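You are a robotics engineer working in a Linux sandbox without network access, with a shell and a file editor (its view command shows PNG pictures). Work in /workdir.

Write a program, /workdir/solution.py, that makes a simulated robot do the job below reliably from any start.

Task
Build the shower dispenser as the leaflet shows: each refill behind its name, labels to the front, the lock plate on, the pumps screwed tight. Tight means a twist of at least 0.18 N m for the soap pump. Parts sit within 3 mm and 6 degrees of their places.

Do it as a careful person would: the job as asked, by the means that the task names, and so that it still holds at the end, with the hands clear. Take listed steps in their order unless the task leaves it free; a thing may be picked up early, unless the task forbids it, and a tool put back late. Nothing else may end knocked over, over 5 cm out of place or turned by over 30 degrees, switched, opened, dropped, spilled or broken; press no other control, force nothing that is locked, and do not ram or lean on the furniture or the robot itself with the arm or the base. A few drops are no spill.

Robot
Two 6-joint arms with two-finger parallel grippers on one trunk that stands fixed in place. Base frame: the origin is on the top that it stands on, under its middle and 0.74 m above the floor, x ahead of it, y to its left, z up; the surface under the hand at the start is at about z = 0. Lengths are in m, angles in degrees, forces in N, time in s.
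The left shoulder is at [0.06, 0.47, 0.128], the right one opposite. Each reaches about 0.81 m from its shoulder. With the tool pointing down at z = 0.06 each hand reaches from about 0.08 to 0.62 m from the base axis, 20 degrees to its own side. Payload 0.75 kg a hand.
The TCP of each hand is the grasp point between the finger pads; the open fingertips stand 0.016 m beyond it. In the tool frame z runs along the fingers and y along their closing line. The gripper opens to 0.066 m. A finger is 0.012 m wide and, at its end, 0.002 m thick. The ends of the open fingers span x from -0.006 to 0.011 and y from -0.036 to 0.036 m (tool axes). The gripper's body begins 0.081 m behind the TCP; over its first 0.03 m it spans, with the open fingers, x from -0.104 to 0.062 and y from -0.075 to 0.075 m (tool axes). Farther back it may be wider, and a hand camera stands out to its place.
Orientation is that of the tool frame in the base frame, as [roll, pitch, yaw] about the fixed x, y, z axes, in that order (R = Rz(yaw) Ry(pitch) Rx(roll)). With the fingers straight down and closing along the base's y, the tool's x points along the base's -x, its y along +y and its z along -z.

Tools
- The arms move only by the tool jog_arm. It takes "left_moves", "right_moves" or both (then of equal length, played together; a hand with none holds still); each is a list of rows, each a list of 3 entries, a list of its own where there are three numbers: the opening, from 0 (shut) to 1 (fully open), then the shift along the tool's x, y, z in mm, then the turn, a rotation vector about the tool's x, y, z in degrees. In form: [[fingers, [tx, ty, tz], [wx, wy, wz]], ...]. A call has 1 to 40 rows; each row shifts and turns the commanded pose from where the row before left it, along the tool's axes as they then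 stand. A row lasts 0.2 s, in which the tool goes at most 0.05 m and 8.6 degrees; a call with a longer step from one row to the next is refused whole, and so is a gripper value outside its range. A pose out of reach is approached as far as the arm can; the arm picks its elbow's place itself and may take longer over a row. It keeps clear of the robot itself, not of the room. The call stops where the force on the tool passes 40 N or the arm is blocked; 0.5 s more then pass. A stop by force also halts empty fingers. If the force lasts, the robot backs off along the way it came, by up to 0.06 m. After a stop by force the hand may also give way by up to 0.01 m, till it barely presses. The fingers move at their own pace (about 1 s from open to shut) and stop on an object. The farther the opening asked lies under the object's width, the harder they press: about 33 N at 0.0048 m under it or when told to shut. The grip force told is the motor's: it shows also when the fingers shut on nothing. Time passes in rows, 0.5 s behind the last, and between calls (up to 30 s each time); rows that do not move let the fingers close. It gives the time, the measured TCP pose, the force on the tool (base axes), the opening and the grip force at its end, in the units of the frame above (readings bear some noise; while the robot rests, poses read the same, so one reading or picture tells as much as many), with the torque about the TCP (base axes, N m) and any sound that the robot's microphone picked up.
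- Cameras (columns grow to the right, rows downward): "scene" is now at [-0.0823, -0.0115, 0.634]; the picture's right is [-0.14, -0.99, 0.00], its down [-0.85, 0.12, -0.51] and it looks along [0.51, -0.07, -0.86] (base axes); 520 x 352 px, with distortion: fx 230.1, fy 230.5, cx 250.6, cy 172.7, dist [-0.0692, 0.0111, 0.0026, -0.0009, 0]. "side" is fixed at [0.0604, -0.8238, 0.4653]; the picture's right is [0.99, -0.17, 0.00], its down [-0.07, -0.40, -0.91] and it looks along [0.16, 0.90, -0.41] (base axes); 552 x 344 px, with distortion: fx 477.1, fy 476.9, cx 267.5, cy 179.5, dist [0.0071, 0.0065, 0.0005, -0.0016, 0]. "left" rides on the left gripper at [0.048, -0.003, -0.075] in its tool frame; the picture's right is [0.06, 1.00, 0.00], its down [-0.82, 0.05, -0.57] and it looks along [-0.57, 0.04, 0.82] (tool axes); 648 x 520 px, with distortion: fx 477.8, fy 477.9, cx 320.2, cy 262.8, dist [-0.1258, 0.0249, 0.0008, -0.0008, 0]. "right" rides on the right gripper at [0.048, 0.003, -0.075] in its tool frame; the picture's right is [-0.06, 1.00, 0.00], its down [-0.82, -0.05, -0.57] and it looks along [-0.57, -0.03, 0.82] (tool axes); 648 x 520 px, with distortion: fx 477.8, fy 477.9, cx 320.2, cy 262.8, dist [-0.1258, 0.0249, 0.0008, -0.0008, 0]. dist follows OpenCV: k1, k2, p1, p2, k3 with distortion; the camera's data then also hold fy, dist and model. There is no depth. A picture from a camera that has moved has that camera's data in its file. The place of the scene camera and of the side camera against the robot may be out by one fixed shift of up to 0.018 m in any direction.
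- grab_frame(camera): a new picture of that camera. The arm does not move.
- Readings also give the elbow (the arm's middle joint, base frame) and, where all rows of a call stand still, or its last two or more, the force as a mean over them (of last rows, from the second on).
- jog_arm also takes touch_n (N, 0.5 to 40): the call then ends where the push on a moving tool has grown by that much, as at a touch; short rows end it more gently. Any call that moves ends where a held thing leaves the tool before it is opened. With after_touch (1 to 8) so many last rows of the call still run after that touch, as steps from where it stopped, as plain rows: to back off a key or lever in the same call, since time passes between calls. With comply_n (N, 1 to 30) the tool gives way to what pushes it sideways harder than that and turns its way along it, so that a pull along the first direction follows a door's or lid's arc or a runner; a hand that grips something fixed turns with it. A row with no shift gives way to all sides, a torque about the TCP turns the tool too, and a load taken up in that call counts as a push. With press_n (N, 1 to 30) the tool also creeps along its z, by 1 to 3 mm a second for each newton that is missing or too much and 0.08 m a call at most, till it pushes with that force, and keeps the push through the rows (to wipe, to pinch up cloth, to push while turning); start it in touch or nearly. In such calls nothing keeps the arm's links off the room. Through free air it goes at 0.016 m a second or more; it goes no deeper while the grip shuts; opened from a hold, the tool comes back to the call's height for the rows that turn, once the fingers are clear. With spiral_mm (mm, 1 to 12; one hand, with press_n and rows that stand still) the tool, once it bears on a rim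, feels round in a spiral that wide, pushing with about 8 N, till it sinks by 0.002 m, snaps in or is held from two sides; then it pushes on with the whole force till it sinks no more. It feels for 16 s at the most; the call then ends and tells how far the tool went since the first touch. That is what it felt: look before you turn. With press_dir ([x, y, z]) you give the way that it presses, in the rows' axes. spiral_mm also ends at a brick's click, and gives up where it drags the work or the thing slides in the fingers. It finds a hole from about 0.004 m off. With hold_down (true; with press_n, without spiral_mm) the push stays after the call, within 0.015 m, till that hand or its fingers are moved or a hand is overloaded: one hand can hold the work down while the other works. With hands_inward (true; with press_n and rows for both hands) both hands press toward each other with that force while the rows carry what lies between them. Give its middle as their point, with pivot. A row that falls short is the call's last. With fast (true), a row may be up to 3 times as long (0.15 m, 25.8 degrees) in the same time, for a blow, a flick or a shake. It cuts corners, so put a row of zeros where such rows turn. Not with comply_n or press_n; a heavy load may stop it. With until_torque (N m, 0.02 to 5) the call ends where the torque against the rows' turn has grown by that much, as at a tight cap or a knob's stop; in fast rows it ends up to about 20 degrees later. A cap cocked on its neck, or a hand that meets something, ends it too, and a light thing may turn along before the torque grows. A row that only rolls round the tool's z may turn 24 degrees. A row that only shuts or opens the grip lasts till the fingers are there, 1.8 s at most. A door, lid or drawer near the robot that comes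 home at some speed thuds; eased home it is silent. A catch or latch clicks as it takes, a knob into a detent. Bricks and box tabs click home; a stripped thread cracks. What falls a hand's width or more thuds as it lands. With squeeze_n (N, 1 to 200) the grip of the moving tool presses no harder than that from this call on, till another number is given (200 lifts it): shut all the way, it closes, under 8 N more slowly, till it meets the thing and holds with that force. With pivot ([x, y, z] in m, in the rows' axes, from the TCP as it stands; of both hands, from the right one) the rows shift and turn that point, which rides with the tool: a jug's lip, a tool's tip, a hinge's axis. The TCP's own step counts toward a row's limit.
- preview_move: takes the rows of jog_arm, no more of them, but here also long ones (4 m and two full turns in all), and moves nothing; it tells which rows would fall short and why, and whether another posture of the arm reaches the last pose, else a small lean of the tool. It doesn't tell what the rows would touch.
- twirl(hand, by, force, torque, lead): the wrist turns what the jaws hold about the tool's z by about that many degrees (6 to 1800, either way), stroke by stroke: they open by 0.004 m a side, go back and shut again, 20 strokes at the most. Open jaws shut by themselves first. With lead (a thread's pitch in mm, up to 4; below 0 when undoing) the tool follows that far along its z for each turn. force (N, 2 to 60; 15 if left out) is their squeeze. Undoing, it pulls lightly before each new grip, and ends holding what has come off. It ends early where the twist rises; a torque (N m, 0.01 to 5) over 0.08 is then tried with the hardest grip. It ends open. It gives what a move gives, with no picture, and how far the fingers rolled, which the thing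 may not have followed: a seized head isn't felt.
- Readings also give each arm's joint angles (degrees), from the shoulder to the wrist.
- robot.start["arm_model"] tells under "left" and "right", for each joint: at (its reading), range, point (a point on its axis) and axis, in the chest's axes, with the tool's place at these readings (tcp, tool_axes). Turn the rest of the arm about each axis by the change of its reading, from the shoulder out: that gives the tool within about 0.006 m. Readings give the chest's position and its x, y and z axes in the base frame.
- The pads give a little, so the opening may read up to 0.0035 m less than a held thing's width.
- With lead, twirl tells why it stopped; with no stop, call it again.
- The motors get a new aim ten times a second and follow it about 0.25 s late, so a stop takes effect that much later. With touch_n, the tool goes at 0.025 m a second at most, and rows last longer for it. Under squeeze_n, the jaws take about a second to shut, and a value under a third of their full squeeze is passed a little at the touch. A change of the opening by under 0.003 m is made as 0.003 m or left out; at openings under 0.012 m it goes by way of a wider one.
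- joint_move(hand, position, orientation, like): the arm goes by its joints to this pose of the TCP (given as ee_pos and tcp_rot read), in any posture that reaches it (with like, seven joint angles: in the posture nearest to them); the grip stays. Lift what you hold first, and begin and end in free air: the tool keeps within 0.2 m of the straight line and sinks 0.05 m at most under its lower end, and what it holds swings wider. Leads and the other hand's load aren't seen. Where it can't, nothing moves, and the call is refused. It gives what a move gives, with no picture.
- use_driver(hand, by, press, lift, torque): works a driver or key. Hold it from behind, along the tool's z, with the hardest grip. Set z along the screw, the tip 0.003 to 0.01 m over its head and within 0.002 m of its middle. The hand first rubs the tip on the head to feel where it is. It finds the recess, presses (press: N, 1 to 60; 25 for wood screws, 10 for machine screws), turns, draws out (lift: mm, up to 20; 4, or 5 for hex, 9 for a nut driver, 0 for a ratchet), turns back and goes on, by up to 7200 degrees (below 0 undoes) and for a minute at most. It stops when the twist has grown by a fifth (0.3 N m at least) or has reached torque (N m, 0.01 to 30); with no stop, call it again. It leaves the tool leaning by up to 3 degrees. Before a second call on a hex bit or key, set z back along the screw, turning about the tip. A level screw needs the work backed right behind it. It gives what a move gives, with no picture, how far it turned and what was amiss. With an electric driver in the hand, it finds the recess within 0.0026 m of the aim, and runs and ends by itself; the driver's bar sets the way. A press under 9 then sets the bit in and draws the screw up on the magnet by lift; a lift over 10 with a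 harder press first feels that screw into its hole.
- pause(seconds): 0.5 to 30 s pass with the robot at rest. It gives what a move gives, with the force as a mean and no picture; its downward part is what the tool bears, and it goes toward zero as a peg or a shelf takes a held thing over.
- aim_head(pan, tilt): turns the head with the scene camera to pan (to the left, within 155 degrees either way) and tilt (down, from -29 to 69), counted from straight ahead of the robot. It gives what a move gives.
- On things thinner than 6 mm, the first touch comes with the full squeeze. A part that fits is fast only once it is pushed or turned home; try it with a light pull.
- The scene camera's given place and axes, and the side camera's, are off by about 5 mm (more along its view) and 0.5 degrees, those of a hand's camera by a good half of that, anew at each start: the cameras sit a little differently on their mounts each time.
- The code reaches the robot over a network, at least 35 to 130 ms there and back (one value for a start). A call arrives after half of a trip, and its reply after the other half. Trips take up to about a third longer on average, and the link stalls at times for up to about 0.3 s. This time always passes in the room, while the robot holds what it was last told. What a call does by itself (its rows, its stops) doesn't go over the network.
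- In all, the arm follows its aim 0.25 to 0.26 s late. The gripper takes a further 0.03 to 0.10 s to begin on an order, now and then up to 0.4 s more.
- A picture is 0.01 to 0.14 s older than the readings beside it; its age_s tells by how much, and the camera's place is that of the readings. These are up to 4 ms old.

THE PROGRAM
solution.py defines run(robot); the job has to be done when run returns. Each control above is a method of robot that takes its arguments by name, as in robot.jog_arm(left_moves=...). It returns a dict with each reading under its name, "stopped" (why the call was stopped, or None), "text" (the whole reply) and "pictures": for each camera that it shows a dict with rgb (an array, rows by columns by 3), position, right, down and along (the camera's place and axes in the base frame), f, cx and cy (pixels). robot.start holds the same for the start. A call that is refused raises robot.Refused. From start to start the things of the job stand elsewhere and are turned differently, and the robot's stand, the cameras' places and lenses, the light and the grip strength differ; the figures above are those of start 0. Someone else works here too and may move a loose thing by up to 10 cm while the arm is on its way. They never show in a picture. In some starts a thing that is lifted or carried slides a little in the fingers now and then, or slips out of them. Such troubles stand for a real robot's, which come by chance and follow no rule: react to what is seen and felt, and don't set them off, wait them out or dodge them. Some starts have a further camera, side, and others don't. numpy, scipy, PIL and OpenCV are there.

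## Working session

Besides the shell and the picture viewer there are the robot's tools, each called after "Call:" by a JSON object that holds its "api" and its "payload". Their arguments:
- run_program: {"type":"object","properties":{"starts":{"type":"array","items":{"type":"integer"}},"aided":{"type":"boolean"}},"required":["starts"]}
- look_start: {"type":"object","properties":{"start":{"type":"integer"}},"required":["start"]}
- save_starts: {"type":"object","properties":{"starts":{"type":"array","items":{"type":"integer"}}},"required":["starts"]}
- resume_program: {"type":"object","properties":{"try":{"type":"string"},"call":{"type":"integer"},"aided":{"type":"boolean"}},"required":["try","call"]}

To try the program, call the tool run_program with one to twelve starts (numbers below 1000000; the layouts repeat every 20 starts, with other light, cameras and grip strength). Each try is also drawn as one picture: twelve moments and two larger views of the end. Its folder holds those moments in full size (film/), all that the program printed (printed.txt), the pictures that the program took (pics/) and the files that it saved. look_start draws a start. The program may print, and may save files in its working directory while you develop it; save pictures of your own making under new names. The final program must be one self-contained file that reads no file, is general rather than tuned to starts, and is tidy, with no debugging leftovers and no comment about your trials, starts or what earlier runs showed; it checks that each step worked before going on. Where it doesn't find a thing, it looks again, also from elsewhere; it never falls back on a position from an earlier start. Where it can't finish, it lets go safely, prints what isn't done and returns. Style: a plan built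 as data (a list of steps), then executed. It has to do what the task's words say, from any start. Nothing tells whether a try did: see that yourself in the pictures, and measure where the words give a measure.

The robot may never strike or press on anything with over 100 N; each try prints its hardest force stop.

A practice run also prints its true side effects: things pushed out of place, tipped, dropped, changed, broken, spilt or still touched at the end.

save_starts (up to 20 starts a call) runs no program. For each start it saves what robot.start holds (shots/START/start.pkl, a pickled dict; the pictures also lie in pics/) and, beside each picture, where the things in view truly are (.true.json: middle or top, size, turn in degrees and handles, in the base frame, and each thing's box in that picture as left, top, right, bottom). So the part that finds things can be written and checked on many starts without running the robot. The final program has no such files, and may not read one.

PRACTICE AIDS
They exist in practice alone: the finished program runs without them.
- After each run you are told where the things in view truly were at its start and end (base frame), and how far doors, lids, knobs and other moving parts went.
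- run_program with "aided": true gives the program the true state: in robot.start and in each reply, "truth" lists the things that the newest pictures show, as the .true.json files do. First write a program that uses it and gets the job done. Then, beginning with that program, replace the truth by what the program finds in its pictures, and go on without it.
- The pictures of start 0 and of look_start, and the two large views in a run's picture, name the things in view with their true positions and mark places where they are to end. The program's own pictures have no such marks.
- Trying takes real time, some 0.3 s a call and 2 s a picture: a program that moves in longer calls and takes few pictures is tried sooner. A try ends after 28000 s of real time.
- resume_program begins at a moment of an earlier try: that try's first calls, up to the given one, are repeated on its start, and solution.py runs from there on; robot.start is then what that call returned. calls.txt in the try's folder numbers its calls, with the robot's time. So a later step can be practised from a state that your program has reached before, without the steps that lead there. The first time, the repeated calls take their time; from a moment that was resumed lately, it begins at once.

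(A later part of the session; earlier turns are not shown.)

```bash
cd /workdir && cat src/f_plan.py src/g_arm.py
```

```text
# ---------------------------------------------------------------- finding grasps and routes

WIDTH = {"bottle": 0.0478, "plate": 0.0414, "pump": 0.0308}
SPARE = 0.018
HOVER = 0.014
WRIST_REACH = 0.592
STROKE_STEP = 7.5


def link_balls(side, q):
    """Balls along the upper arm, round its cranked end and along the forearm."""
    _, axes, (shoulder, _, elbow, wrist, _, _) = chain(side, q)
    corner = shoulder + rot(axes[1] * q[1]) @ (UPPER_ARM[2] * Z)
    centres = np.r_[np.linspace(shoulder, corner, 9)[4:], np.linspace(elbow, wrist, 9)]
    return np.c_[centres, np.full(len(centres), 0.034)]


def moved_balls(T, balls):
    return np.c_[apply(T, balls[:, :3]), balls[:, 3]]


def arm_balls(side, poses, opening, carried=None):
    """For each pose of the tool, balls that fill the arm and what it carries (a thing and its pose in the hand)."""
    hand = np.r_[finger_balls(opening), HAND_BALLS]
    if carried:
        hand = np.r_[hand, moved_balls(carried[1], CARRIED_BALLS[carried[0].kind])]
    return np.array([np.r_[moved_balls(T, hand), link_balls(side, inverse(side, T))] for T in poses])


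def clearance(arm, poses, opening, carried=None, ignore=()):
    """For each pose of the tool, the least gap between the arm with what it carries and the room."""
    balls = arm_balls(arm.side, poses, opening, carried)
    points, radii = balls[..., :3], balls[..., 3]
    gaps = np.minimum(points[..., 2] - radii, 0.08)
    for thing in arm.world.things():
        if thing not in ignore and not thing.rides_on(arm.tool) and not (carried and thing is carried[0]):
            local = apply(inv(thing.pose()), points)
            near = thing.shape.near(local, 0.08)
            if near.any():
                gaps[near] = np.minimum(gaps[near], thing.shape.distance(local[near]) - radii[near])
    return gaps.min(1)


def joint_room(arm, poses, limits=JOINT_RANGE):
    return min(room_in_joints(arm.joints.angles_for(T), limits) for T in poses)


def sweep(side, start, goal, turns=0):
    """Poses from start to goal: the wrist swings round the shoulder, the tool turns about the vertical."""
    ends = []
    for T in (start, goal):
        x, y, z = T[:3, 3] - WRIST_TO_TCP * T[:3, 2] - SHOULDER[side]
        ends.append(np.array([np.arctan2(y, x), np.hypot(x, y), z]))
    yaw = heading(goal[:3, :3] @ start[:3, :3].T)
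    lean = rotvec(rot(-Z * yaw) @ goal[:3, :3] @ start[:3, :3].T)
    yaw += 2 * np.pi * turns
    way = ends[1] - ends[0]
    length = np.linalg.norm(way * (max(ends[0][1], ends[1][1]) + 0.1, 1, 1))
    count = int(max(length / 0.025, np.hypot(yaw, 1.5 * np.linalg.norm(lean)) / (7 * DEG))) + 1
    poses = []
    for share in np.arange(1, count + 1) / count:
        azimuth, out, height = ends[0] + share * way
        R = rot(Z * yaw * share) @ rot(lean * share) @ start[:3, :3]
        wrist = SHOULDER[side] + (out * np.cos(azimuth), out * np.sin(azimuth), height)
        poses.append(pose(wrist + WRIST_TO_TCP * R[:, 2], R))
    return poses


def overhead(side, T, height, swing=0):
    """The pose T brought up to a height, swung round the shoulder and drawn in where it is out of reach."""
    T = raised(T, max(height - T[2, 3], 0))
    wrist = T[:3, 3] - WRIST_TO_TCP * T[:3, 2] - SHOULDER[side]
    out = min(np.hypot(*wrist[:2]), np.sqrt(max(WRIST_REACH ** 2 - wrist[2] ** 2, 0.04)))
    shift = rot(Z * swing) @ unit(wrist * (1, 1, 0)) * out - wrist * (1, 1, 0)
    return pose(shift) @ T


def backed(arm, T, distance=0.05):
    """The tool drawn back along its axis, and leant toward the shoulder where that is out of reach."""
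    T = T @ pose(-distance * Z)
    axis = np.cross(Z, unit((SHOULDER[arm.side] - T[:3, 3]) * (1, 1, 0)))
    leans = [about(apply(T, PAD), axis * lean * DEG) @ T for lean in range(0, 9, 2)]
    return next((lean for lean in leans if arm.joints.angles_for(lean)[2] > 31 * DEG), leans[-1])


def route(arm, start, goal, opening, carried=None, height=0, margins=(0.025, 0.012, 0.004)):
    """Legs of joint angles that lead from start to goal, at least that high and clear of everything, or None."""
    if joint_room(arm, [goal], JOINT_STOPS) < 0:
        return None
    ends, routes = clearance(arm, [start, goal], opening, carried), []
    for swing, rise in itertools.product((0, 0.15, -0.15), (None, 0, 0.04, 0.08, 0.12, 0.17)):
        stops = [start, goal]
        if rise is not None:
            level = max(start[2, 3], goal[2, 3], height) + rise
            stops[1:1] = [overhead(arm.side, start, level), overhead(arm.side, goal, level, swing)]
        elif swing or min(start[2, 3], goal[2, 3]) < height:
            continue
        for turns in (0, 1, -1):
            legs = [sweep(arm.side, a, b, turns * (i == len(stops) // 2 - 1))
                    for i, (a, b) in enumerate(itertools.pairwise(stops))]
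            angles = np.array([arm.joints.angles_for(T) for T in sum(legs, [start])])
            if room_in_joints(angles) > -20 * DEG and abs(np.diff(angles, axis=0)).max() < 30 * DEG:
                break
        else:
            continue
        angles = np.clip(angles[1:], *JOINT_STOPS.T)
        legs = np.split(angles, np.cumsum([len(leg) for leg in legs[:-1]], dtype=int))
        poses = [arm.joints.pose_at(q) for q in angles]
        gaps = clearance(arm, poses, opening, carried)
        eased = [np.linalg.norm([T[:3, 3] - end[:3, 3] for T in poses], axis=1) * 0.2 + gap - 0.002
                 for end, gap in zip((start, goal), ends)]
        margin = np.where(gaps < np.minimum(*eased), gaps, np.inf).min()
        if margin >= margins[0]:
            return legs
        routes.append((margin, legs))
    return next((legs for least in margins for margin, legs in routes if margin >= least), None)


def grasp_at(point, azimuth, tilt):
    """The tool's pose that has the pads on a point, turned about z and tilted about the closing line."""
    return pose(point) @ turned(Z * azimuth * DEG) @ DOWN @ turned(Y * tilt * DEG) @ pose(-PAD)


def clears_spout(grasp):
    fingers = np.vstack([finger_balls(WIDTH["pump"] + more) for more in (0, SPARE / 2, SPARE)])
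    return (SPOUT.distance(apply(grasp, fingers[:, :3])) - fingers[:, 3]).min() > 0.005


@functools.cache
def grasps(kind):
    """The tool's possible poses in a thing's frame, each after its cost."""
    heights, azimuth_step, most_tilt = {"bottle": ([0.078, 0.055], 90, 130), "plate": ([0.006, 0.0095], 180, 40),
                                        "pump": ([COLLAR], 15, 130)}[kind]
    choices = [(1.5 * rank, grasp_at(height * Z, azimuth, tilt)) for rank, height in enumerate(heights)
               for azimuth in range(0, 360, azimuth_step) for tilt in range(-most_tilt, most_tilt + 1, 10)]
    return [(cost, grasp) for cost, grasp in choices if kind != "pump" or clears_spout(grasp)]


def shortfall(value, ample):
    return max(1 - value / ample, 0) ** 2


def holds(choices, thing, T, depth):
    """Those choices (cost, arm, grasp) by which a thing at the pose T can be taken or set down."""
    for cost, arm, grasp in choices:
        poses = [T @ grasp, raised(T @ grasp, depth + HOVER)]
        lean = angle_between(poses[0][:3, 2], -Z)
        if lean < 65 * DEG and joint_room(arm, poses) > 2 * DEG:
            poses += [backed(arm, poses[0], distance) for distance in (0.025, 0.05)]
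            room = joint_room(arm, poses)
            gap = clearance(arm, poses, WIDTH[thing.kind] + SPARE, ignore=(thing,)).min()
            if room > 2 * DEG and gap > -0.004:
                yield cost + lean ** 2 + shortfall(room, 20 * DEG) + shortfall(gap, 0.008), arm, grasp


def plan_move(arms, thing, places, stops=()):
    """The cost, arm, grasp and place of the best move to one of the places; None if there is none.

    With stops, the move leads to one of them from which a second move gets to one of the places.
    """
    choices = [(cost + 0.2 * arm.parked, arm, grasp) for arm in arms for cost, grasp in grasps(thing.kind)]
    holder = next((arm for arm in arms if thing.parent is arm.tool), None)
    taken = ([(0, holder, inv(thing.local))] if holder
             else cheapest(holds(choices, thing, thing.pose(), thing.place.depth)))

    def moves_to(place, among):
        return [(cost + place.cost, arm, grasp, place)
                for cost, arm, grasp in holds(among, thing, place.pose(), place.depth)]

    moves = []
    if stops:
        given = cheapest((move[:3] for place in places for move in moves_to(place, choices)), 40)
        for stop in stops[:300]:
            first = cheapest(moves_to(stop, taken[:40]), 2)
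            second = cheapest(moves_to(stop, given), 1) if first and places else [(0,)]
            moves += [(move[0] + then[0], *move[1:]) for move in first for then in second]
            if len(moves) >= 30:
                break
    else:
        moves = [move for place in places for move in moves_to(place, taken)]
    for cost, arm, grasp, place in cheapest(moves, 25):
        lifted = arm.pose() if holder else raised(thing.pose() @ grasp, thing.place.depth + HOVER)
        hover = raised(place.pose() @ grasp, place.depth + HOVER)
        if route(arm, lifted, hover, WIDTH[thing.kind], (thing, inv(grasp))):
            return cost, arm, grasp, place
    return None


def upright_at(pump):
    """The frame that stands upright under a pump's collar and is turned as the pump is."""
    return pose(apply(pump.pose(), COLLAR * Z) - COLLAR * Z) @ turned(Z * heading(pump.pose()))


def plan_stroke(arms, pump, wanted, slip=0):
    """The arm, the grasp and the degrees of the best clockwise stroke; the fingers may slip by so much."""
    T, count, strokes = upright_at(pump), int(360 / STROKE_STEP), []
    for arm, tilt in itertools.product(arms, range(-40, 41, 10)):
        ring = [grasp_at(COLLAR * Z, -i * STROKE_STEP, tilt) for i in range(count)]
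        rooms = np.array([joint_room(arm, [T @ grasp, backed(arm, T @ grasp)]) for grasp in ring])
        fine, gaps = rooms > 3 * DEG, np.zeros(count)
        if not fine.any():
            continue
        poses = [P for grasp in itertools.compress(ring, fine) for P in (T @ grasp, backed(arm, T @ grasp, 0.025))]
        gaps[fine] = clearance(arm, poses, WIDTH["pump"] + SPARE, ignore=(pump,)).reshape(-1, 2).min(1)
        fine &= gaps > 0.002
        clear = np.array([clears_spout(grasp) for grasp in ring])
        for first in np.flatnonzero(fine):
            if np.roll(clear, -first)[:int(slip / STROKE_STEP) + 1].all():
                steps = min(np.roll(fine, -first).argmin(), int(np.ceil(wanted / STROKE_STEP)) + 1)
                turn = min((steps - 1) * STROKE_STEP, wanted)
                strain = (shortfall(np.roll(rooms, -first)[:steps].min(), 15 * DEG)
                          + shortfall(np.roll(gaps, -first)[:steps].min(), 0.008))
                aside = abs(np.cos(first * STROKE_STEP * DEG + slip * DEG / 2))
                strokes.append((1.5 * abs(tilt) + 30 * (arm.parked + strain + aside) - turn, arm, ring[first], turn))
    return next((stroke[1:] for stroke in cheapest(strokes) if stroke[3] >= min(wanted, 30)), None)


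def vantages(arm, point, facing, rng, distances=(0.19, 0.28)):
    """Poses of the tool, after their costs, whose camera looks at a point, from the side it faces if given."""
    for _ in range(500):
        lean = rot(X * rng.normal(0, 15 * DEG)) @ rot(Y * rng.uniform(-45 * DEG, 20 * DEG))
        R = rot(Z * rng.uniform(-np.pi, np.pi)) @ DOWN[:3, :3] @ lean
        sight = R @ rot(-Y * rng.uniform(17, 28 if facing is None else 40) * DEG) @ Z
        if facing is None or dot(sight, facing) < -0.5:
            T = pose(point - rng.uniform(*distances) * sight - R @ arm.camera.local[:3, 3], R)
            angles = arm.joints.angles_for(T)
            if room_in_joints(angles) > 6 * DEG:
                way = abs(angles - arm.joints.angles).max() / np.pi + arm.parked
                yield way + (angle_between(R[:, 2], -Z) / (60 * DEG)) ** 2 + rng.uniform(0, 0.5), arm, T


# ---------------------------------------------------------------- moving an arm

FULL_OPENING = 0.066
SLACK = DEG * np.array([0.25, 0.5, 0.38, 0.17, 0.12, 0.27])
LEAST_TURN = DEG * np.array([0.04, 0.08, 0.08, 0.15, 0.12, 0.2])
PARKED = {side: pose((0.33, 0.39 * k, 0.28)) @ turned(Z * -15 * k * DEG) @ DOWN
          for side, k in (("left", 1), ("right", -1))}


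class Trouble(Exception):
    """What keeps a step from going on."""


def tool_reading(reply, side):
    roll, pitch, yaw = DEG * np.array(reply[side + "_tcp_rot"])
    return pose(reply[side + "_ee_pos"], rot(Z * yaw) @ rot(Y * pitch) @ rot(X * roll))


class Arm:
    """Moves one arm to true poses, allowing for the sag and the friction of its joints."""

    def __init__(self, robot, world, side):
        self.robot, self.world, self.side = robot, world, side
        self.mount = inv(tool_reading(robot.start, side)) @ picture_pose(robot.start["pictures"][side])
        self.joints = Joints(world, side)
        self.tool = Frame(world, self.joints, np.eye(4), PLAY)
        self.camera = Frame(world, self.tool, self.mount, spread(3.5, 3.5, 3.5, 0.3, 0.3, 0.3))
        self.grip, self.sag, self.parked, self.other = 1.0, np.zeros(6), False, None
        self.doubts = 0
        self.note(robot.start)
        self.restart()

    def note(self, reply):
        self.reply = reply
        self.opening = reply[self.side + "_opening"]
        self.joints.angles = inverse(self.side, tool_reading(reply, self.side))
        self.tool.seat(self.joints, np.eye(4), PLAY)

    def restart(self):
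        """After a stop, the robot aims at where it stands."""
        self.aim, self.sense = self.joints.angles.copy(), np.zeros(6)

    def pose(self):
        return self.tool.pose()

    def view(self):
        picture = self.robot.grab_frame(camera=self.side)["pictures"][self.side]
        self.joints.angles = inverse(self.side, picture_pose(picture) @ inv(self.mount))
        self.tool.seat(self.joints, np.eye(4), PLAY)
        return View(picture, self.camera)

    def load(self):
        return next((thing for thing in self.world.things() if thing.parent is self.tool), None)

    def fits(self, thing):
        return abs(self.opening - WIDTH[thing.kind]) < 0.005

    def carried(self):
        return self.load() and (self.load(), self.load().local)

    def balls(self):
        return arm_balls(self.side, [self.pose()], self.opening)[0]

    def jog(self, rows, **options):
        """Runs the rows; False if they ended on the torque asked for."""
        for first in range(0, len(rows), 40):
            try:
                self.note(self.robot.jog_arm(**{self.side + "_moves": rows[first:first + 40]}, **options))
            except self.robot.Refused as refusal:
                self.restart()
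                raise Trouble(refusal) from None
            stop, load = self.reply["stopped"], self.load()
            if stop:
                self.restart()
            if load and self.grip == 0 and not self.fits(load):
                load.lose()
                raise Trouble(f"the {load.name} slipped out of the fingers")
            if stop and "torque" not in stop:
                raise Trouble(stop)
            if stop:
                return False
        return True

    def follow(self, waypoints, free=True, **options):
        """Goes through joint readings, a row each. In free air it learns the sag from where it ends."""
        start = last = self.joints.angles
        rows, moved = [], np.zeros(6, bool)
        for q in waypoints:
            moving = abs(q - last) > LEAST_TURN
            moved |= moving
            self.sense = np.where(moving, np.sign(q - last), self.sense)
            last = np.where(moving, q, last)
            aim = np.where(moving, q + self.sag + self.sense * SLACK, self.aim)
            step = log(inv(forward(self.side, self.aim)) @ forward(self.side, aim))
            count = int(max(np.linalg.norm(step[:3]) / 0.042, np.linalg.norm(step[3:]) / (7.8 * DEG))) + 1
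            for a, b in itertools.pairwise(np.linspace(self.aim, aim, count + 1)):
                step = log(inv(forward(self.side, a)) @ forward(self.side, b))
                rows.append([self.grip, (step[:3] / MM).tolist(), (step[3:] / DEG).tolist()])
            self.aim = aim
        if not self.jog(rows + [[self.grip, [0, 0, 0], [0, 0, 0]]], **options):
            return False
        if free:
            gain = 0.9 if abs(last - start).max() > 10 * DEG else 0.6
            self.sag += moved * gain * (self.aim - self.joints.angles - self.sense * SLACK - self.sag)
        return True

    def go(self, poses, **options):
        return self.follow([self.joints.angles_for(T) for T in poses], **options)

    def straight(self, goal, step=0.012, **options):
        start = self.joints.pose()
        way = log(inv(start) @ goal)
        count = int(max(np.linalg.norm(way[:3]) / step, np.linalg.norm(way[3:]) / (5 * DEG))) + 1
        return self.go([start @ exp(way * (i + 1) / count) for i in range(count)], **options)

    def miss(self, goal, point):
        """How far a point of the tool is from where it would be at the goal."""
        return apply(goal, point) - apply(self.joints.pose(), point)

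    def settle(self, goal, point=PAD, tolerance=1.2 * MM, tries=6):
        """Brings a point of the tool to its place; the wrist is left alone while it is nearly right."""
        for _ in range(tries):
            q = self.joints.angles_for(goal)
            calm = (abs(q - self.joints.angles) < 0.6 * DEG) & (np.arange(6) > 2)
            if calm[3:].all() and np.linalg.norm(self.miss(goal, point) * (1, 1, 0.5)) < tolerance:
                break
            q[calm] = self.joints.angles[calm]
            T, axes, points = chain(self.side, q + self.joints.offsets)
            lever = np.cross(axes, apply(T, point) - points)[:3].T
            error = apply(inv(self.joints.footing()) @ goal, point) - apply(T, point)
            q[:3] += np.linalg.solve(lever.T @ lever + 1e-4 * np.eye(3), lever.T @ error)
            self.follow([q])

        grip = float(np.clip(opening / FULL_OPENING, 0, 1))
        if grip != self.grip:
            self.grip = grip
            self.jog([[grip, [0, 0, 0], [0, 0, 0]]] * 2)

    def open_wide(self):
        self.set_grip(FULL_OPENING)

    def way_to(self, goal, height=0):
        return route(self, self.pose(), goal, self.opening, self.carried(), height)

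    def travel(self, goal, height=0):
        """Goes to a pose round all that is in the way, once the other arm has made room."""
        legs = self.way_to(goal, height)
        if legs is None:
            raise Trouble("no clear way was found")
        if goal is not PARKED[self.side]:
            self.other.park()
        self.parked = goal is PARKED[self.side]
        for leg in legs:
            if abs(leg - self.joints.angles).max() > DEG or leg is legs[-1]:
                self.follow(leg)

    def park(self):
        if not self.parked:
            self.travel(PARKED[self.side], height=0.24)
```

```bash
cd /workdir && cat src/h_eyes.py
```

```text
# ---------------------------------------------------------------- looking

HEAD_AIMS = ((0, 62), (30, 60), (-30, 60))
OVERVIEWS = ((0.28, 0.25), (0.14, 0.14), (0.36, 0.06), (0.36, -0.06), (0.14, -0.14), (0.28, -0.3))
PLAIN, SURE, MATCHED, MISSING = 0.75, 0.62, 0.47, 0.35
IN_GRIP = {"bottle": spread(2, 0.4, 2, 0.4, 2.5, 0.35), "plate": spread(2, 0.4, 2, 2.5, 2.5, 1),
           "pump": spread(2, 0.5, 2, 2.5, 2.5, 2.5)}


def play_of(thing):
    """How far a thing may have shifted unseen."""
    if thing.held():
        return 3 * IN_GRIP[thing.kind]
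    if thing.kind == "pump":
        return spread(3, 3, 4, 4, 4, 30)
    if thing.parent:
        return spread(0.7, 0.7, 4, 1.5, 1.5, 1.5)
    return spread(5, 5, 0, 0, 0, 4) if thing.kind in ("holder", "stand") else spread(5, 5, 3, 3, 3, 5)


class Eyes:
    """Finds the things, keeps their poses true and reads their labels."""

    def __init__(self, robot, room, arms):
        self.robot, self.room, self.arms = robot, room, arms
        self.head = Frame(room, None, np.eye(4), PLAY)
        self.rng = np.random.default_rng(0)
        self.signs = {0: {}, np.pi: {}}
        self.begin_anew()

    def refit(self, view, thing, fit):
        """A clearly better fit, if the thing, what it stands in or the camera may have shifted; else the old one."""
        before = self.room.covariance.copy()
        thing.loosen(play_of(thing))
        if thing.parent and not thing.held():
            thing.root().loosen(play_of(thing.root()))
        (view.camera.parent or view.camera).loosen(4 * PLAY)
        wide = self.room.fit(view, thing)
        if wide and wide["score"] > max(fit["score"] + 0.1, MATCHED) and wide["count"] > 0.8 * fit["count"]:
            return wide
        self.room.covariance = before
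        return fit

    def fit_in_turn(self, view, things, doubted):
        fits = {}
        for thing in things:
            fit = self.room.fit(view, thing)
            astray = fit and not thing.parent and fit["score"] < MATCHED and view.share(thing.shape, fit) > 0.6
            if astray or (fit and thing in doubted):
                fit = self.refit(view, thing, fit)
            if fit:
                fits[thing] = fit
                if fit["score"] > MATCHED:
                    self.room.learn(thing, view.camera, fit)
        return fits

    def track(self, view, doubted=()):
        """Corrects the poses by a picture, and gives the score of each thing that should show in it.

        While the camera's place is vague, a thing may be taken for its neighbour; so each is tried first.
        """
        room = self.room
        sizes = {thing: len(view.outline(thing.shape, room.relation(thing, view.camera)[0],
                                         room.screens(view, thing))["points"])
                 for thing in room.parts if thing.place and thing is not room.leaflet}
        things = sorted((thing for thing in sizes if sizes[thing] >= 30), key=sizes.get, reverse=True)
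        vague = things and np.trace(room.doubt(things[0], view.camera)[:3, :3]) > 0.015 ** 2
        before, outcomes = room.state(), []
        for first in range(len(things) if vague else 1):
            room.restore(before)
            fits = self.fit_in_turn(view, things[first:] + things[:first], doubted)
            outcomes.append((sum((MATCHED - fit["score"]) * fit["count"] for fit in fits.values()), fits, room.state()))
        _, fits, after = cheapest(outcomes)[0]
        room.restore(after)
        return {thing: fit["score"] for thing, fit in fits.items()}

    def read(self, view, thing):
        """Notes what shows of a bottle's label or of the holder's names."""
        T, others = self.room.relation(thing, view.camera)[0], self.room.screens(view, thing)
        if thing.kind == "holder":
            for turn, x in itertools.product(self.signs, POCKETS):
                light = view.patch(T @ pose(x * MM * X) @ turned(Z * turn), SIGN, others)
                if light is not None:
                    self.signs[turn][x] = refill_of_hue(hue_of(light))
        if thing.kind == "bottle" and np.linalg.norm(T[:3, 3]) < 0.38:
            for face in range(4):
                light = view.patch(T @ turned(Z * face * np.pi / 2), LABEL, others)
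                if light is not None:
                    white = refill_of_hue(hue_of(light)) == "conditioner"
                    ink = ink_in(light) if thing.name == "conditioner" else float(white)
                    self.room.ink[thing].setdefault(face, []).append(ink)

    def hand_view(self, arm):
        self.room.redraw_holder()
        view = arm.view()
        view.cover_fingers(arm.opening)
        view.cover_balls(arm.other.balls())
        return view

    def scene_view(self, aim=HEAD_AIMS[0]):
        self.room.redraw_holder()
        if aim != self.aim:
            self.robot.aim_head(pan=aim[0], tilt=aim[1])
        picture = self.robot.grab_frame(camera="scene")["pictures"]["scene"]
        if aim != self.aim:
            self.head.seat(None, picture_pose(picture), spread(11, 11, 12, 0.5, 0.5, 0.5))
        view = View(picture, self.head)
        for arm in self.arms:
            view.cover_balls(arm.balls())
        if aim != self.aim:
            self.track(view)
        self.aim = aim
        return view

    def see_fingers(self, arm):
        """Finds where a hand's camera sits from the look of the open fingers."""
        fit = arm.view().fit(finger_shape(arm.opening), self.room.relation(arm.tool, arm.camera)[0],
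                             self.room.doubt(arm.tool, arm.camera))
        if fit and fit["score"] > MATCHED:
            self.room.learn(arm.tool, arm.camera, fit)
            self.mounted.add(arm)

    def look(self, arm, *subjects):
        """Looks with a hand's camera, and makes sure that the subjects are where they should be."""
        view = self.hand_view(arm)
        scores = self.track(view, subjects)
        for thing in scores:
            if scores[thing] > MATCHED:
                self.read(view, thing)
        for thing in subjects:
            if thing in scores and max(scores[other] for other in scores if other.rides_on(thing)) < MISSING:
                if thing.held():
                    arm.doubts += 1
                    thing.loosen(8 * IN_GRIP[thing.kind])
                else:
                    thing.lose()
                raise Trouble(f"the {thing.name} is not where it was")
        return scores

    def glance(self):
        """Makes sure by the head's camera that nothing on the table has been moved."""
        view, room = self.scene_view(), self.room
        for thing in room.parts:
            if thing.place and thing.parent is None:
                fit = room.fit(view, thing, spread(3, 3, 1, 0.5, 0.5, 1))
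                if fit and fit["score"] < SURE and view.share(thing.shape, fit) > 0.5:
                    merit, _, best = self.detect(view, thing)
                    better = merit > MATCHED and best["score"] > fit["score"] + 0.15
                    if better and apart(view.camera.pose() @ best["pose"], thing.pose())[0] < 0.01:
                        thing.loosen(play_of(thing))
                    elif better or fit["score"] < MISSING:
                        thing.lose()
                        raise Trouble(f"the {thing.name} has been moved")

    def go_and_see(self, arms, points, facing=None, **options):
        """Takes a hand to a vantage from which all the points show."""
        things = [(thing.shape, inv(thing.pose())) for thing in self.room.things()] if len(points) > 1 else []
        choices = [choice for arm in arms if not arm.load()
                   for choice in vantages(arm, np.mean(points, 0), facing, self.rng, **options)]
        for _, arm, T in cheapest(choices):
            eye = apply(T, arm.camera.local[:3, 3])
            if (not any(shape.hides(apply(back, points), apply(back, eye)).any() for shape, back in things)
                    and clearance(arm, [T], FULL_OPENING)[0] > 0.03 and arm.way_to(T)):
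                arm.open_wide()
                arm.travel(T)
                return arm
        return None

    def inspect(self, arm, thing):
        """Looks at a thing from close by."""
        if not self.go_and_see([arm], [thing.middle()]):
            raise Trouble(f"the {thing.name} can't be looked at")
        if self.look(arm, thing).get(thing, 0) > MATCHED:
            self.close_looks[arm].append(thing)

    def inspect_field(self, thing, T, field):
        """Looks at a field that faces -y in the frame T of a thing; False if there is no vantage."""
        T = thing.pose() @ T
        corners = [(x * field["half"][0], -field["out"] - 3, field["height"] + z * field["half"][1])
                   for x, z in itertools.product((-1.4, 0, 1.4), (-1.2, 1.2))]
        arm = self.go_and_see(self.arms, apply(T, MM * np.array(corners)), -T[:3, 1])
        if arm:
            self.look(arm, thing)
        return arm is not None

    def peek(self, arm, base):
        """Looks at the holder or the stand from a little aside, past the thing in the hand."""
        view, room = self.hand_view(arm), self.room

        def edges_seen(shift):
            T = pose(-shift) @ base.pose()
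            return len(view.outline(base.shape, inv(view.camera.pose()) @ T, room.screens(view, base, T))["points"])

        shifts = self.rng.uniform((-0.08, -0.08, 0), (0.08, 0.08, 0.05), (40, 3))
        for shift in sorted(shifts, key=edges_seen, reverse=True):
            T = pose(shift) @ arm.pose()
            if (joint_room(arm, [T]) > 4 * DEG and clearance(arm, [T], arm.opening, arm.carried())[0] > 0.01
                    and arm.way_to(T)):
                arm.travel(T)
                self.look(arm, base)
                return

    def match(self, view, thing, place):
        """The merit of a place for a thing, the place and the fit there."""
        T = place.pose()
        shape = thing.shape if place.parent is self.room.holder else SOUGHT.get(thing.name, thing.shape)
        doubt = level_doubt(T, np.hypot(place.sigma, spread(5, 5, 6, 1.5, 1.5, 4)))
        fit = view.fit(shape, inv(view.camera.pose()) @ T, doubt, self.room.screens(view, thing, T))
        if not fit or (thing.kind == "bottle" and refill_of_hue(hue_of(view.inside(fit["edges"]))) != thing.name):
            return 0, place, fit
        return fit["score"] * min(view.share(shape, fit) / 0.7, 1) ** 0.5, place, fit

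    def detect(self, view, thing, closely=False):
        """The best match for a thing at rest anywhere in the picture; closely, also askew on other things."""
        room, shape = self.room, SOUGHT.get(thing.name, thing.shape)
        others = [other for other in room.things() if other.kind != "wall" and not other.rides_on(thing)]
        matches = [(0, None, None)] + [self.match(view, thing, place) for place in room.sockets(thing)]
        for attitudes, step, sigma in RESTS[thing.kind]:
            if closely or max(match[0] for match in matches) < SURE:
                poses = view.without(others).scan(shape, attitudes, step)
                poses = (T for T in poses if thing is room.leaflet or room.gap(thing, T) > -0.012)
                for T in itertools.islice(poses, 12):
                    if thing.kind in ("holder", "stand") and dot(T[:3, 0], thing.pose()[:3, 0]) < 0:
                        T = T @ turned(Z * np.pi)
                    matches.append(self.match(view, thing, Place(None, T, sigma)))
        if closely and max(match[0] for match in matches) < PLAIN:
            tiles = thing.middle()[:2] + TILE * np.array(list(itertools.product((-0.5, 0.5), repeat=2)))
            poses = view.scan(shape, tumbled(thing, self.rng), 0.007, tiles, Ground(others))
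            askew = [self.match(view, thing, Place(None, T, ASKEW, 0.05)) for T in itertools.islice(poses, 40)]
            matches += [(merit - 0.05, place, fit) for merit, place, fit in askew
                        if fit and room.gap(thing, view.camera.pose() @ fit["pose"]) > -0.025]
        return max(matches, key=lambda match: match[0])

    def find(self, view, thing, least, closely=False):
        merit, place, fit = self.detect(view, thing, closely)
        if merit > least:
            thing.put(place)
            if place.parent is None:
                thing.loosen(spread(30, 30, 0, 0, 0, 15))
            self.room.learn(thing, view.camera, fit)
            thing.loosen(place.sigma / 2)
            self.room.note_found(thing)
            self.read(view, thing)
        return merit > least

    def overview(self, arms, point):
        arm = self.go_and_see(arms, [point], distances=(0.28, 0.36))
        if arm:
            view = self.hand_view(arm)
            self.track(view)
            return view
        return None

    def search_round(self, thing):
        """Looks closely round the place where a stray thing was seen last, or seems to be."""
        place, T = thing.place, thing.pose()
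        for least in (SURE, SURE, MATCHED + 0.05, MATCHED + 0.05):
            thing.lose()
            view = self.overview(self.arms, np.r_[thing.middle()[:2], 0.05])
            if view and self.find(view, thing, least, closely=True):
                return
        if place:
            thing.put(Place(None, T, ASKEW, place.depth))

    def search(self, views, least):
        """Looks through one view after another till nothing is lost."""
        for view in filter(None, views):
            absent = set()
            for thing in self.lost():
                if thing.name not in absent and not self.find(view, thing, least):
                    absent.add(thing.name)
            if not self.lost():
                return

    def lost(self):
        return [thing for thing in self.room.parts if not thing.place and thing not in self.unfound]

    def locate(self):
        """Finds whatever isn't located: with the head, then with the hands' cameras."""
        if not self.lost():
            return
        for arm in self.arms:
            arm.park()
        self.search(map(self.scene_view, HEAD_AIMS), SURE)
        for thing in self.room.parts:
            if thing.strayed:
                self.search_round(thing)
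            thing.strayed = False
        if self.lost():
            self.search((self.overview([self.arms[y < 0]], (x, y, 0.03)) for x, y in OVERVIEWS), MATCHED + 0.05)
        self.unfound.update(self.lost())

    def begin_anew(self):
        """Forgets what it has made out of the cameras and the arms, and where things stand on the table."""
        for frame in self.room.frames:
            frame.reset()
        self.aim, self.unfound, self.mounted = None, set(), set()
        self.close_looks = {arm: [] for arm in self.arms}
```

```bash
cd /workdir && cat src/i_hands.py src/j_job.py
```

```text
# ---------------------------------------------------------------- handling

THREAD_TURN, THREAD_PITCH = 728, 0.003
RUN_IN, OVERRUN = 28, 18
START_PRESS = 0.003
TIGHT_TWIST, FIRM_TWIST = 0.18, 0.3
NUDGES = ((0, 0, 0), (0, 0, 0), (1.5, 0, 0), (-1.5, 0, 0), (0, 1.5, 0.5), (0, -1.5, -0.5))
VAGUE = {"bottle": 0.8 * MM, "plate": 0.8 * MM, "pump": 2 * MM}


@dataclass
class Thread:
    """How a pump's spout pointed when it was set on, and how far it has been screwed since."""
    set_at: float
    turn: float = 0
    stalled: bool = False
    tight: bool = False


class Hands:
    """Takes things, sets them into their places and screws the pumps on."""

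    def __init__(self, room, arms, eyes):
        self.room, self.arms, self.eyes = room, arms, eyes
        self.threads, self.misfits, self.relayed = {}, [], False

    def close_on(self, arm, thing, goal, second_look):
        """Brings the open fingers round a thing, to the pose that goal gives, and shuts them."""
        arm.set_grip(WIDTH[thing.kind] + SPARE)
        arm.travel(backed(arm, goal()))
        self.eyes.look(arm, thing)
        if second_look:
            self.eyes.glance()
            arm.straight(backed(arm, goal(), 0.025))
            arm.settle(backed(arm, goal(), 0.025), tries=2)
            self.eyes.look(arm, thing)
        else:
            arm.settle(backed(arm, goal()), tolerance=3 * MM, tries=2)
        arm.straight(goal())
        arm.settle(goal())
        arm.set_grip(0)
        if not arm.fits(thing):
            thing.lose()
            raise Trouble(f"the fingers didn't close on the {thing.name}")

    @staticmethod
    def jostle(place):
        """What has been pressed on may have slid a little."""
        if place.parent:
            place.parent.root().loosen(spread(1.5, 1.5, 0, 0, 0, 0.5))

    def let_go(self, arm, thing, place):
        arm.set_grip(WIDTH[thing.kind] + SPARE)
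        thing.put(place)
        self.jostle(place)
        arm.straight(backed(arm, arm.pose()))
        self.eyes.look(arm, thing)

    def pick(self, arm, thing, grasp):
        self.close_on(arm, thing, lambda: thing.pose() @ grasp, second_look=True)
        lift = max(thing.place.depth + HOVER, 0.03)
        along_pads = log(inv(arm.pose()) @ thing.pose() @ grasp) * (1, 0, 1, 0, 1, 0)
        thing.put(Place(arm.tool, exp(along_pads) @ inv(grasp), IN_GRIP[thing.kind]))
        arm.doubts = 0
        arm.straight(raised(arm.pose(), lift))
        arm.joints.loosen(np.full(6, 0.1 * DEG))
        self.eyes.look(arm, thing)

    @staticmethod
    def lower(arm, thing, target, depth):
        """Lowers a held thing toward its target, steering it, till it sinks no more."""
        seat, foot = target @ inv(thing.local), thing.local[:3, 3]
        height, trim, stuck = -arm.miss(seat, foot)[2], np.zeros(3), 0
        while stuck < (1 if height < 0.003 else 4) and height > -0.006:
            free = height > depth + 0.006
            step = 0.004 if height > depth - 0.006 else 0.015 if 0.025 < height < depth - 0.015 else 0.008
            arm.straight(pose(trim) @ raised(seat, height - step - 0.002 * stuck), step=0.004, free=free)
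            miss = arm.miss(seat, foot)
            if not free:
                trim = np.clip(trim + 0.6 * miss * (1, 1, 0), -0.004, 0.004)
            stuck = stuck + 1 if height + miss[2] < 0.001 else 0
            height = -miss[2]

    def set_down(self, arm, thing, place):
        subjects = [thing] + [place.parent] * (place.parent is not None)

        def hover():
            return raised(place.pose(), place.depth + HOVER) @ inv(thing.local)

        arm.travel(hover())
        thing.loosen(IN_GRIP[thing.kind] / 3)
        self.eyes.look(arm, *subjects)
        self.eyes.glance()
        for tries, (x, y, turn) in enumerate(NUDGES):
            if joint_room(arm, [hover(), place.pose() @ inv(thing.local)], JOINT_STOPS) < 0:
                break
            if place.parent and (tries or self.room.vagueness(place, thing) > VAGUE[thing.kind]):
                self.eyes.peek(arm, place.parent.root())
                arm.travel(hover())
            arm.settle(hover(), thing.local[:3, 3])
            self.eyes.look(arm, *subjects)
            self.lower(arm, thing, place.pose() @ exp(spread(x, y, 0, 0, 0, turn)), place.depth)
            thing.loosen(IN_GRIP[thing.kind] / 3)
            self.eyes.look(arm, *subjects)
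            if not place.parent or thing.pose()[2, 3] < place.pose()[2, 3] + 0.005:
                return self.let_go(arm, thing, place)
            arm.straight(hover())
            self.jostle(place)
        self.misfits.append(thing)
        raise Trouble(f"the {thing.name} doesn't go in")

    def best_move(self, thing, places):
        """The move that brings a thing to one of the places, or nearer to that."""
        stuck = self.misfits.count(thing) >= 2
        direct = None if stuck else plan_move(self.arms, thing, places)
        if direct and (direct[0] < 3 or thing.held() or self.relayed):
            return direct
        stops = self.room.stops(thing)
        relay = plan_move(self.arms, thing, places, stops)
        if relay and not (direct and direct[0] < relay[0] + 0.7):
            return relay
        return direct or plan_move(self.arms, thing, places + stops[:48], self.room.beds(thing))

    def bring(self, things, places):
        """Brings the handiest of the things to one of the places, or to a stop on the way."""
        for arm in self.arms:
            if arm.load():
                if arm.load() not in things or arm.doubts > 1:
                    return self.put_aside()
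                things = [arm.load()]
        moves = [(*move, thing) for thing in things if thing.place and not self.room.pinned(thing)
                 for move in [self.best_move(thing, places)] if move]
        if not moves:
            self.put_aside()
            raise Trouble("no grasp leads there")
        _, arm, grasp, place, thing = cheapest(moves)[0]
        if not arm.load():
            self.pick(arm, thing, grasp)
        self.set_down(arm, thing, place)
        self.misfits, self.relayed = [], place not in places

    def shed(self, arm, thing):
        """Lowers a thing as it hangs onto a free spot till it touches, and lets it go."""
        attitude = pose(R=thing.pose()[:3, :3]) @ pose(-thing.shape.centre())
        attitude = raised(attitude, -apply(attitude, thing.shape.corners())[..., 2].min())
        move = plan_move([arm], thing, [], self.room.spots(thing, attitude))
        if move is None:
            raise Trouble(f"the {thing.name} can't be set down")
        arm.travel(raised(move[3].pose(), 0.05) @ inv(thing.local))
        self.lower(arm, thing, move[3].pose(), 0.04)
        arm.open_wide()
        thing.lose()
        arm.straight(backed(arm, arm.pose()))

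    def put_aside(self):
        """Sets down whatever is held, upright if that can be done."""
        for arm in self.arms:
            thing = arm.load()
            sure = thing and arm.doubts < 2 and self.misfits.count(thing) < 3
            move = sure and plan_move([arm], thing, [], self.room.stops(thing))
            if move:
                self.set_down(arm, thing, move[3])
            elif thing:
                self.shed(arm, thing)

    def screwed(self, bottle):
        """The degrees by which the pump on a bottle has been turned since it was set on."""
        spout = heading(self.room.pump_on(bottle).local)
        thread = self.threads.setdefault(bottle, Thread(spout))
        return thread.turn + wrap(thread.set_at - spout - thread.turn * DEG) / DEG

    @staticmethod
    def twist(arm):
        """The torque against a clockwise turn about the pads."""
        force, torque = (np.array(arm.reply[arm.side + key]) for key in ("_ft_force", "_ft_torque"))
        return (torque - np.cross(arm.pose()[:3, :3] @ PAD, force))[2]

    @staticmethod
    def helix(start, turn, step):
        """The degrees and the tool's pose at each step of a clockwise stroke."""
        return [(angle, raised(about(apply(start, PAD), -Z * angle * DEG) @ start, -THREAD_PITCH * angle / 360))
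                for angle in np.linspace(0, turn, int(turn / step) + 2)[1:]]

    def tighten(self, arm, turn, least):
        """Turns in small steps, past the least degrees only till the twist is firm.

        Gives by how much the twist has varied and whether it has become firm.
        """
        twists = []
        for angle, T in self.helix(arm.joints.pose(), turn, 2.5):
            arm.go([T], free=False)
            twists.append(self.twist(arm))
            if angle > least and twists[-1] - min(np.median(twists[:5]), 0.2) > FIRM_TWIST:
                return max(np.ptp(twists), FIRM_TWIST), True
        return np.ptp(twists), False

    def screw(self, bottle):
        """One stroke on a bottle's pump: a long one, or near the thread's end a slow one that tightens."""
        pump, before = self.room.pump_on(bottle), self.screwed(bottle)
        thread, left = self.threads[bottle], THREAD_TURN - before
        last = left < RUN_IN + 15 or thread.stalled
        ahead = 0 if thread.stalled else left if left > -8 else 70
        wanted = max(ahead + OVERRUN, 25) if last else left - RUN_IN
        stroke = plan_stroke(self.arms, pump, wanted, OVERRUN + 10 if last else 0)
        if stroke is None:
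            raise Trouble("the pump can't be reached")
        arm, grasp, turn = stroke
        self.close_on(arm, pump, lambda: upright_at(pump) @ grasp, second_look=False)
        start, rise, firm = arm.joints.pose(), 0, False
        if last:
            rise, firm = self.tighten(arm, turn, 15 if thread.stalled else left - 5)
        else:
            pressed = raised(start, -START_PRESS if before < 30 else 0)
            arm.go([pressed] + [T for _, T in self.helix(pressed, turn, STROKE_STEP)], free=False, until_torque=0.3)
        rolled = (15 - heading(arm.joints.pose() @ inv(start)) / DEG) % 360 - 15
        followed = np.clip(ahead, rolled - OVERRUN, rolled) if last else rolled
        thread.turn = before + followed
        sunk = min(thread.turn, THREAD_TURN) / 360 * THREAD_PITCH
        local = pose((LOOSE_PUMP - sunk) * Z) @ turned(Z * (heading(pump.local) - followed * DEG))
        self.let_go(arm, pump, Place(bottle, local, spread(1, 1, 2, 1.5, 1.5, 10), pump.place.depth))
        gained = self.screwed(bottle) - before
        thread.stalled = firm or gained < min(20, turn / 2)
        thread.tight = (firm and abs(gained - left) < 8) or (rise > TIGHT_TWIST and rolled - gained > 7)

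    def recover(self):
        """Gets both hands clear after a mishap."""
        for arm in self.arms:
            if not arm.parked:
                if arm.load():
                    arm.straight(overhead(arm.side, arm.pose(), arm.pose()[2, 3] + 0.03))
                else:
                    if arm.grip == 0 and arm.opening > 0.004:
                        arm.set_grip(arm.opening + SPARE)
                    arm.straight(backed(arm, arm.pose(), 0.04))
                arm.park()


# ---------------------------------------------------------------- the plan

MOST_ACTIONS, MOST_TROUBLES, MOST_ROUNDS = 36, 8, 3


@dataclass
class Step:
    """A step is taken again and again until its check holds."""
    name: str
    action: object
    check: object
    arguments: tuple = ()


class Job:
    """The actions and checks of which the plan is made."""

    def __init__(self, robot):
        self.room = Room()
        self.arms = [Arm(robot, self.room, side) for side in SHOULDER]
        self.arms[0].other, self.arms[1].other = reversed(self.arms)
        self.eyes = Eyes(robot, self.room, self.arms)
        self.hands = Hands(self.room, self.arms, self.eyes)
        self.reviewed = set()

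    def see_fingers(self, arm):
        arm.open_wide()
        self.eyes.see_fingers(arm)
        if not self.fingers_seen(arm):
            self.eyes.inspect(arm, self.room.holder)

    def fingers_seen(self, arm):
        return arm in self.eyes.mounted

    def look_over(self, arm, thing, _count):
        self.eyes.inspect(arm, thing)

    def looked_over(self, arm, thing, count):
        return self.eyes.close_looks[arm].count(thing) >= count

    def read_names(self):
        signs = self.eyes.signs
        unread = [(turn, x) for turn, names in signs.items() for x in (0, -PITCH, PITCH)
                  if x not in names and len(set(names.values())) == len(names)]
        if not unread:
            signs.update((turn, {}) for turn in list(signs))
        if not any(self.eyes.inspect_field(self.room.holder, pose(x * MM * X) @ turned(Z * turn), SIGN)
                   for turn, x in unread):
            raise Trouble("the names can't be read")

    def names_read(self):
        """A blank side reads alike all along; on the front, two names tell the third."""
        for turn, names in self.eyes.signs.items():
            if self.room.front is None and len(set(names.values())) == len(names) >= 2:
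                rest_x = [x for x in POCKETS if x not in names]
                self.room.front = turn
                self.room.pocket_of = dict.fromkeys(REFILLS, sum(rest_x)) | {name: x for x, name in names.items()}
        return self.room.front is not None

    def read_label(self, bottle):
        faces = [face for face in range(4) if face not in self.room.ink[bottle]]
        if not faces:
            self.room.ink[bottle].clear()
        elif not any(self.eyes.inspect_field(bottle, turned(Z * face * np.pi / 2), LABEL) for face in faces):
            self.hands.bring([bottle], self.room.stops(bottle)[8:40])

    def label_read(self, bottle):
        return bottle.place is not None and self.room.label_turn(bottle) is not None

    def fit_refill(self, bottle):
        if not self.label_read(bottle):
            return self.read_label(bottle)
        self.hands.bring([bottle], [self.room.own_pocket(bottle)])

    def refill_fitted(self, bottle):
        return self.label_read(bottle) and sits_in(bottle, self.room.own_pocket(bottle))

    def review_label(self, bottle):
        if not self.refill_fitted(bottle):
            return self.fit_refill(bottle)
        face = round((self.room.front - heading(bottle.local)) / (np.pi / 2)) % 4
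        if np.median(self.room.ink[bottle].get(face, [0])) < INKED:
            self.eyes.inspect_field(bottle, turned(Z * face * np.pi / 2), LABEL)
        self.reviewed.add(bottle)

    def label_reviewed(self, bottle):
        return bottle in self.reviewed and self.refill_fitted(bottle)

    def fit_plate(self):
        self.hands.bring([self.room.plate], [self.room.plate_seat(turn) for turn in (0, np.pi)])

    def plate_fitted(self):
        return any(sits_in(self.room.plate, self.room.plate_seat(turn)) for turn in (0, np.pi))

    def set_pump(self, bottle):
        """Sets a pump on, if possible so that its spout will point to the front when it is tight."""
        room = self.room
        loose = [pump for pump in room.pumps if pump.parent not in room.bottles]
        self.hands.threads.pop(bottle, None)
        self.hands.bring(loose, [room.neck(bottle, (THREAD_TURN + turn) * DEG, cost=5 * bool(turn))
                                 for turn in range(0, 360, 60)])

    def pump_set(self, bottle):
        return self.room.pump_on(bottle) is not None

    def screw_pump(self, bottle):
        (self.hands.screw if self.pump_set(bottle) else self.set_pump)(bottle)

    def pump_tight(self, bottle):
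        return self.pump_set(bottle) and bottle in self.hands.threads and self.hands.threads[bottle].tight

    def park(self):
        self.hands.put_aside()
        for arm in self.arms:
            arm.park()

    def parked(self):
        return all(arm.parked and not arm.load() for arm in self.arms)

    def survey_plan(self):
        room, (left, right) = self.room, self.arms
        return [
            Step("see the right fingers", self.see_fingers, self.fingers_seen, (right,)),
            Step("see the left fingers", self.see_fingers, self.fingers_seen, (left,)),
            Step("look over the pumps", self.look_over, self.looked_over, (right, room.stand, 2)),
            Step("look over the holder", self.look_over, self.looked_over, (right, room.holder, 2)),
            Step("look over the holder", self.look_over, self.looked_over, (left, room.holder, 2)),
            Step("read the names", self.read_names, self.names_read),
            *(Step(f"find the {bottle.name} label", self.read_label, self.label_read, (bottle,))
              for bottle in room.bottles),
        ]

    def assembly_plan(self):
        """The leaflet's steps; of like parts, the one that has to be reached over the others goes first."""
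        room = self.room
        bottles = sorted(room.bottles, key=lambda bottle: room.pocket(room.pocket_of[bottle.name], 0).pose()[1, 3])
        steps = [Step(f"put the {bottle.name} behind its name", self.fit_refill, self.refill_fitted, (bottle,))
                 for bottle in bottles]
        steps += [Step(f"see the {bottle.name} label in front", self.review_label, self.label_reviewed, (bottle,))
                  for bottle in bottles]
        steps += [Step("put the lock plate on", self.fit_plate, self.plate_fitted)]
        for bottle in reversed(bottles):
            steps += [Step(f"set a pump on the {bottle.name}", self.set_pump, self.pump_set, (bottle,)),
                      Step(f"screw the {bottle.name} pump tight", self.screw_pump, self.pump_tight, (bottle,))]
        return steps

    def take(self, step):
        """Takes a step till it is done; False if it can't be."""
        troubles = 0
        for _ in range(MOST_ACTIONS):
            try:
                self.eyes.locate()
                if step.check(*step.arguments):
                    return True
                step.action(*step.arguments)
            except Trouble as trouble:
                print(f"{step.name}: {trouble}")
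                with contextlib.suppress(Trouble):
                    self.hands.recover()
                troubles += 1
                if troubles == MOST_TROUBLES:
                    break
        return step.check(*step.arguments)


def sits_in(thing, place):
    distance, angle = apart(thing.pose(), place.pose())
    return thing.parent is place.parent and distance < 4 * MM and angle < 5 * DEG


def run(robot):
    job = Job(robot)
    for _ in range(MOST_ROUNDS):
        plan = job.survey_plan()
        if all(map(job.take, plan)):
            plan = job.assembly_plan()
            all(map(job.take, plan))
        finish = Step("clear the hands", job.park, job.parked)
        job.take(finish)
        undone = [step.name for step in plan + [finish] if not step.check(*step.arguments)]
        if not undone:
            break
        job.eyes.begin_anew()
    print("Not done: " + "; ".join(undone) if undone else "The dispenser is built.")
```

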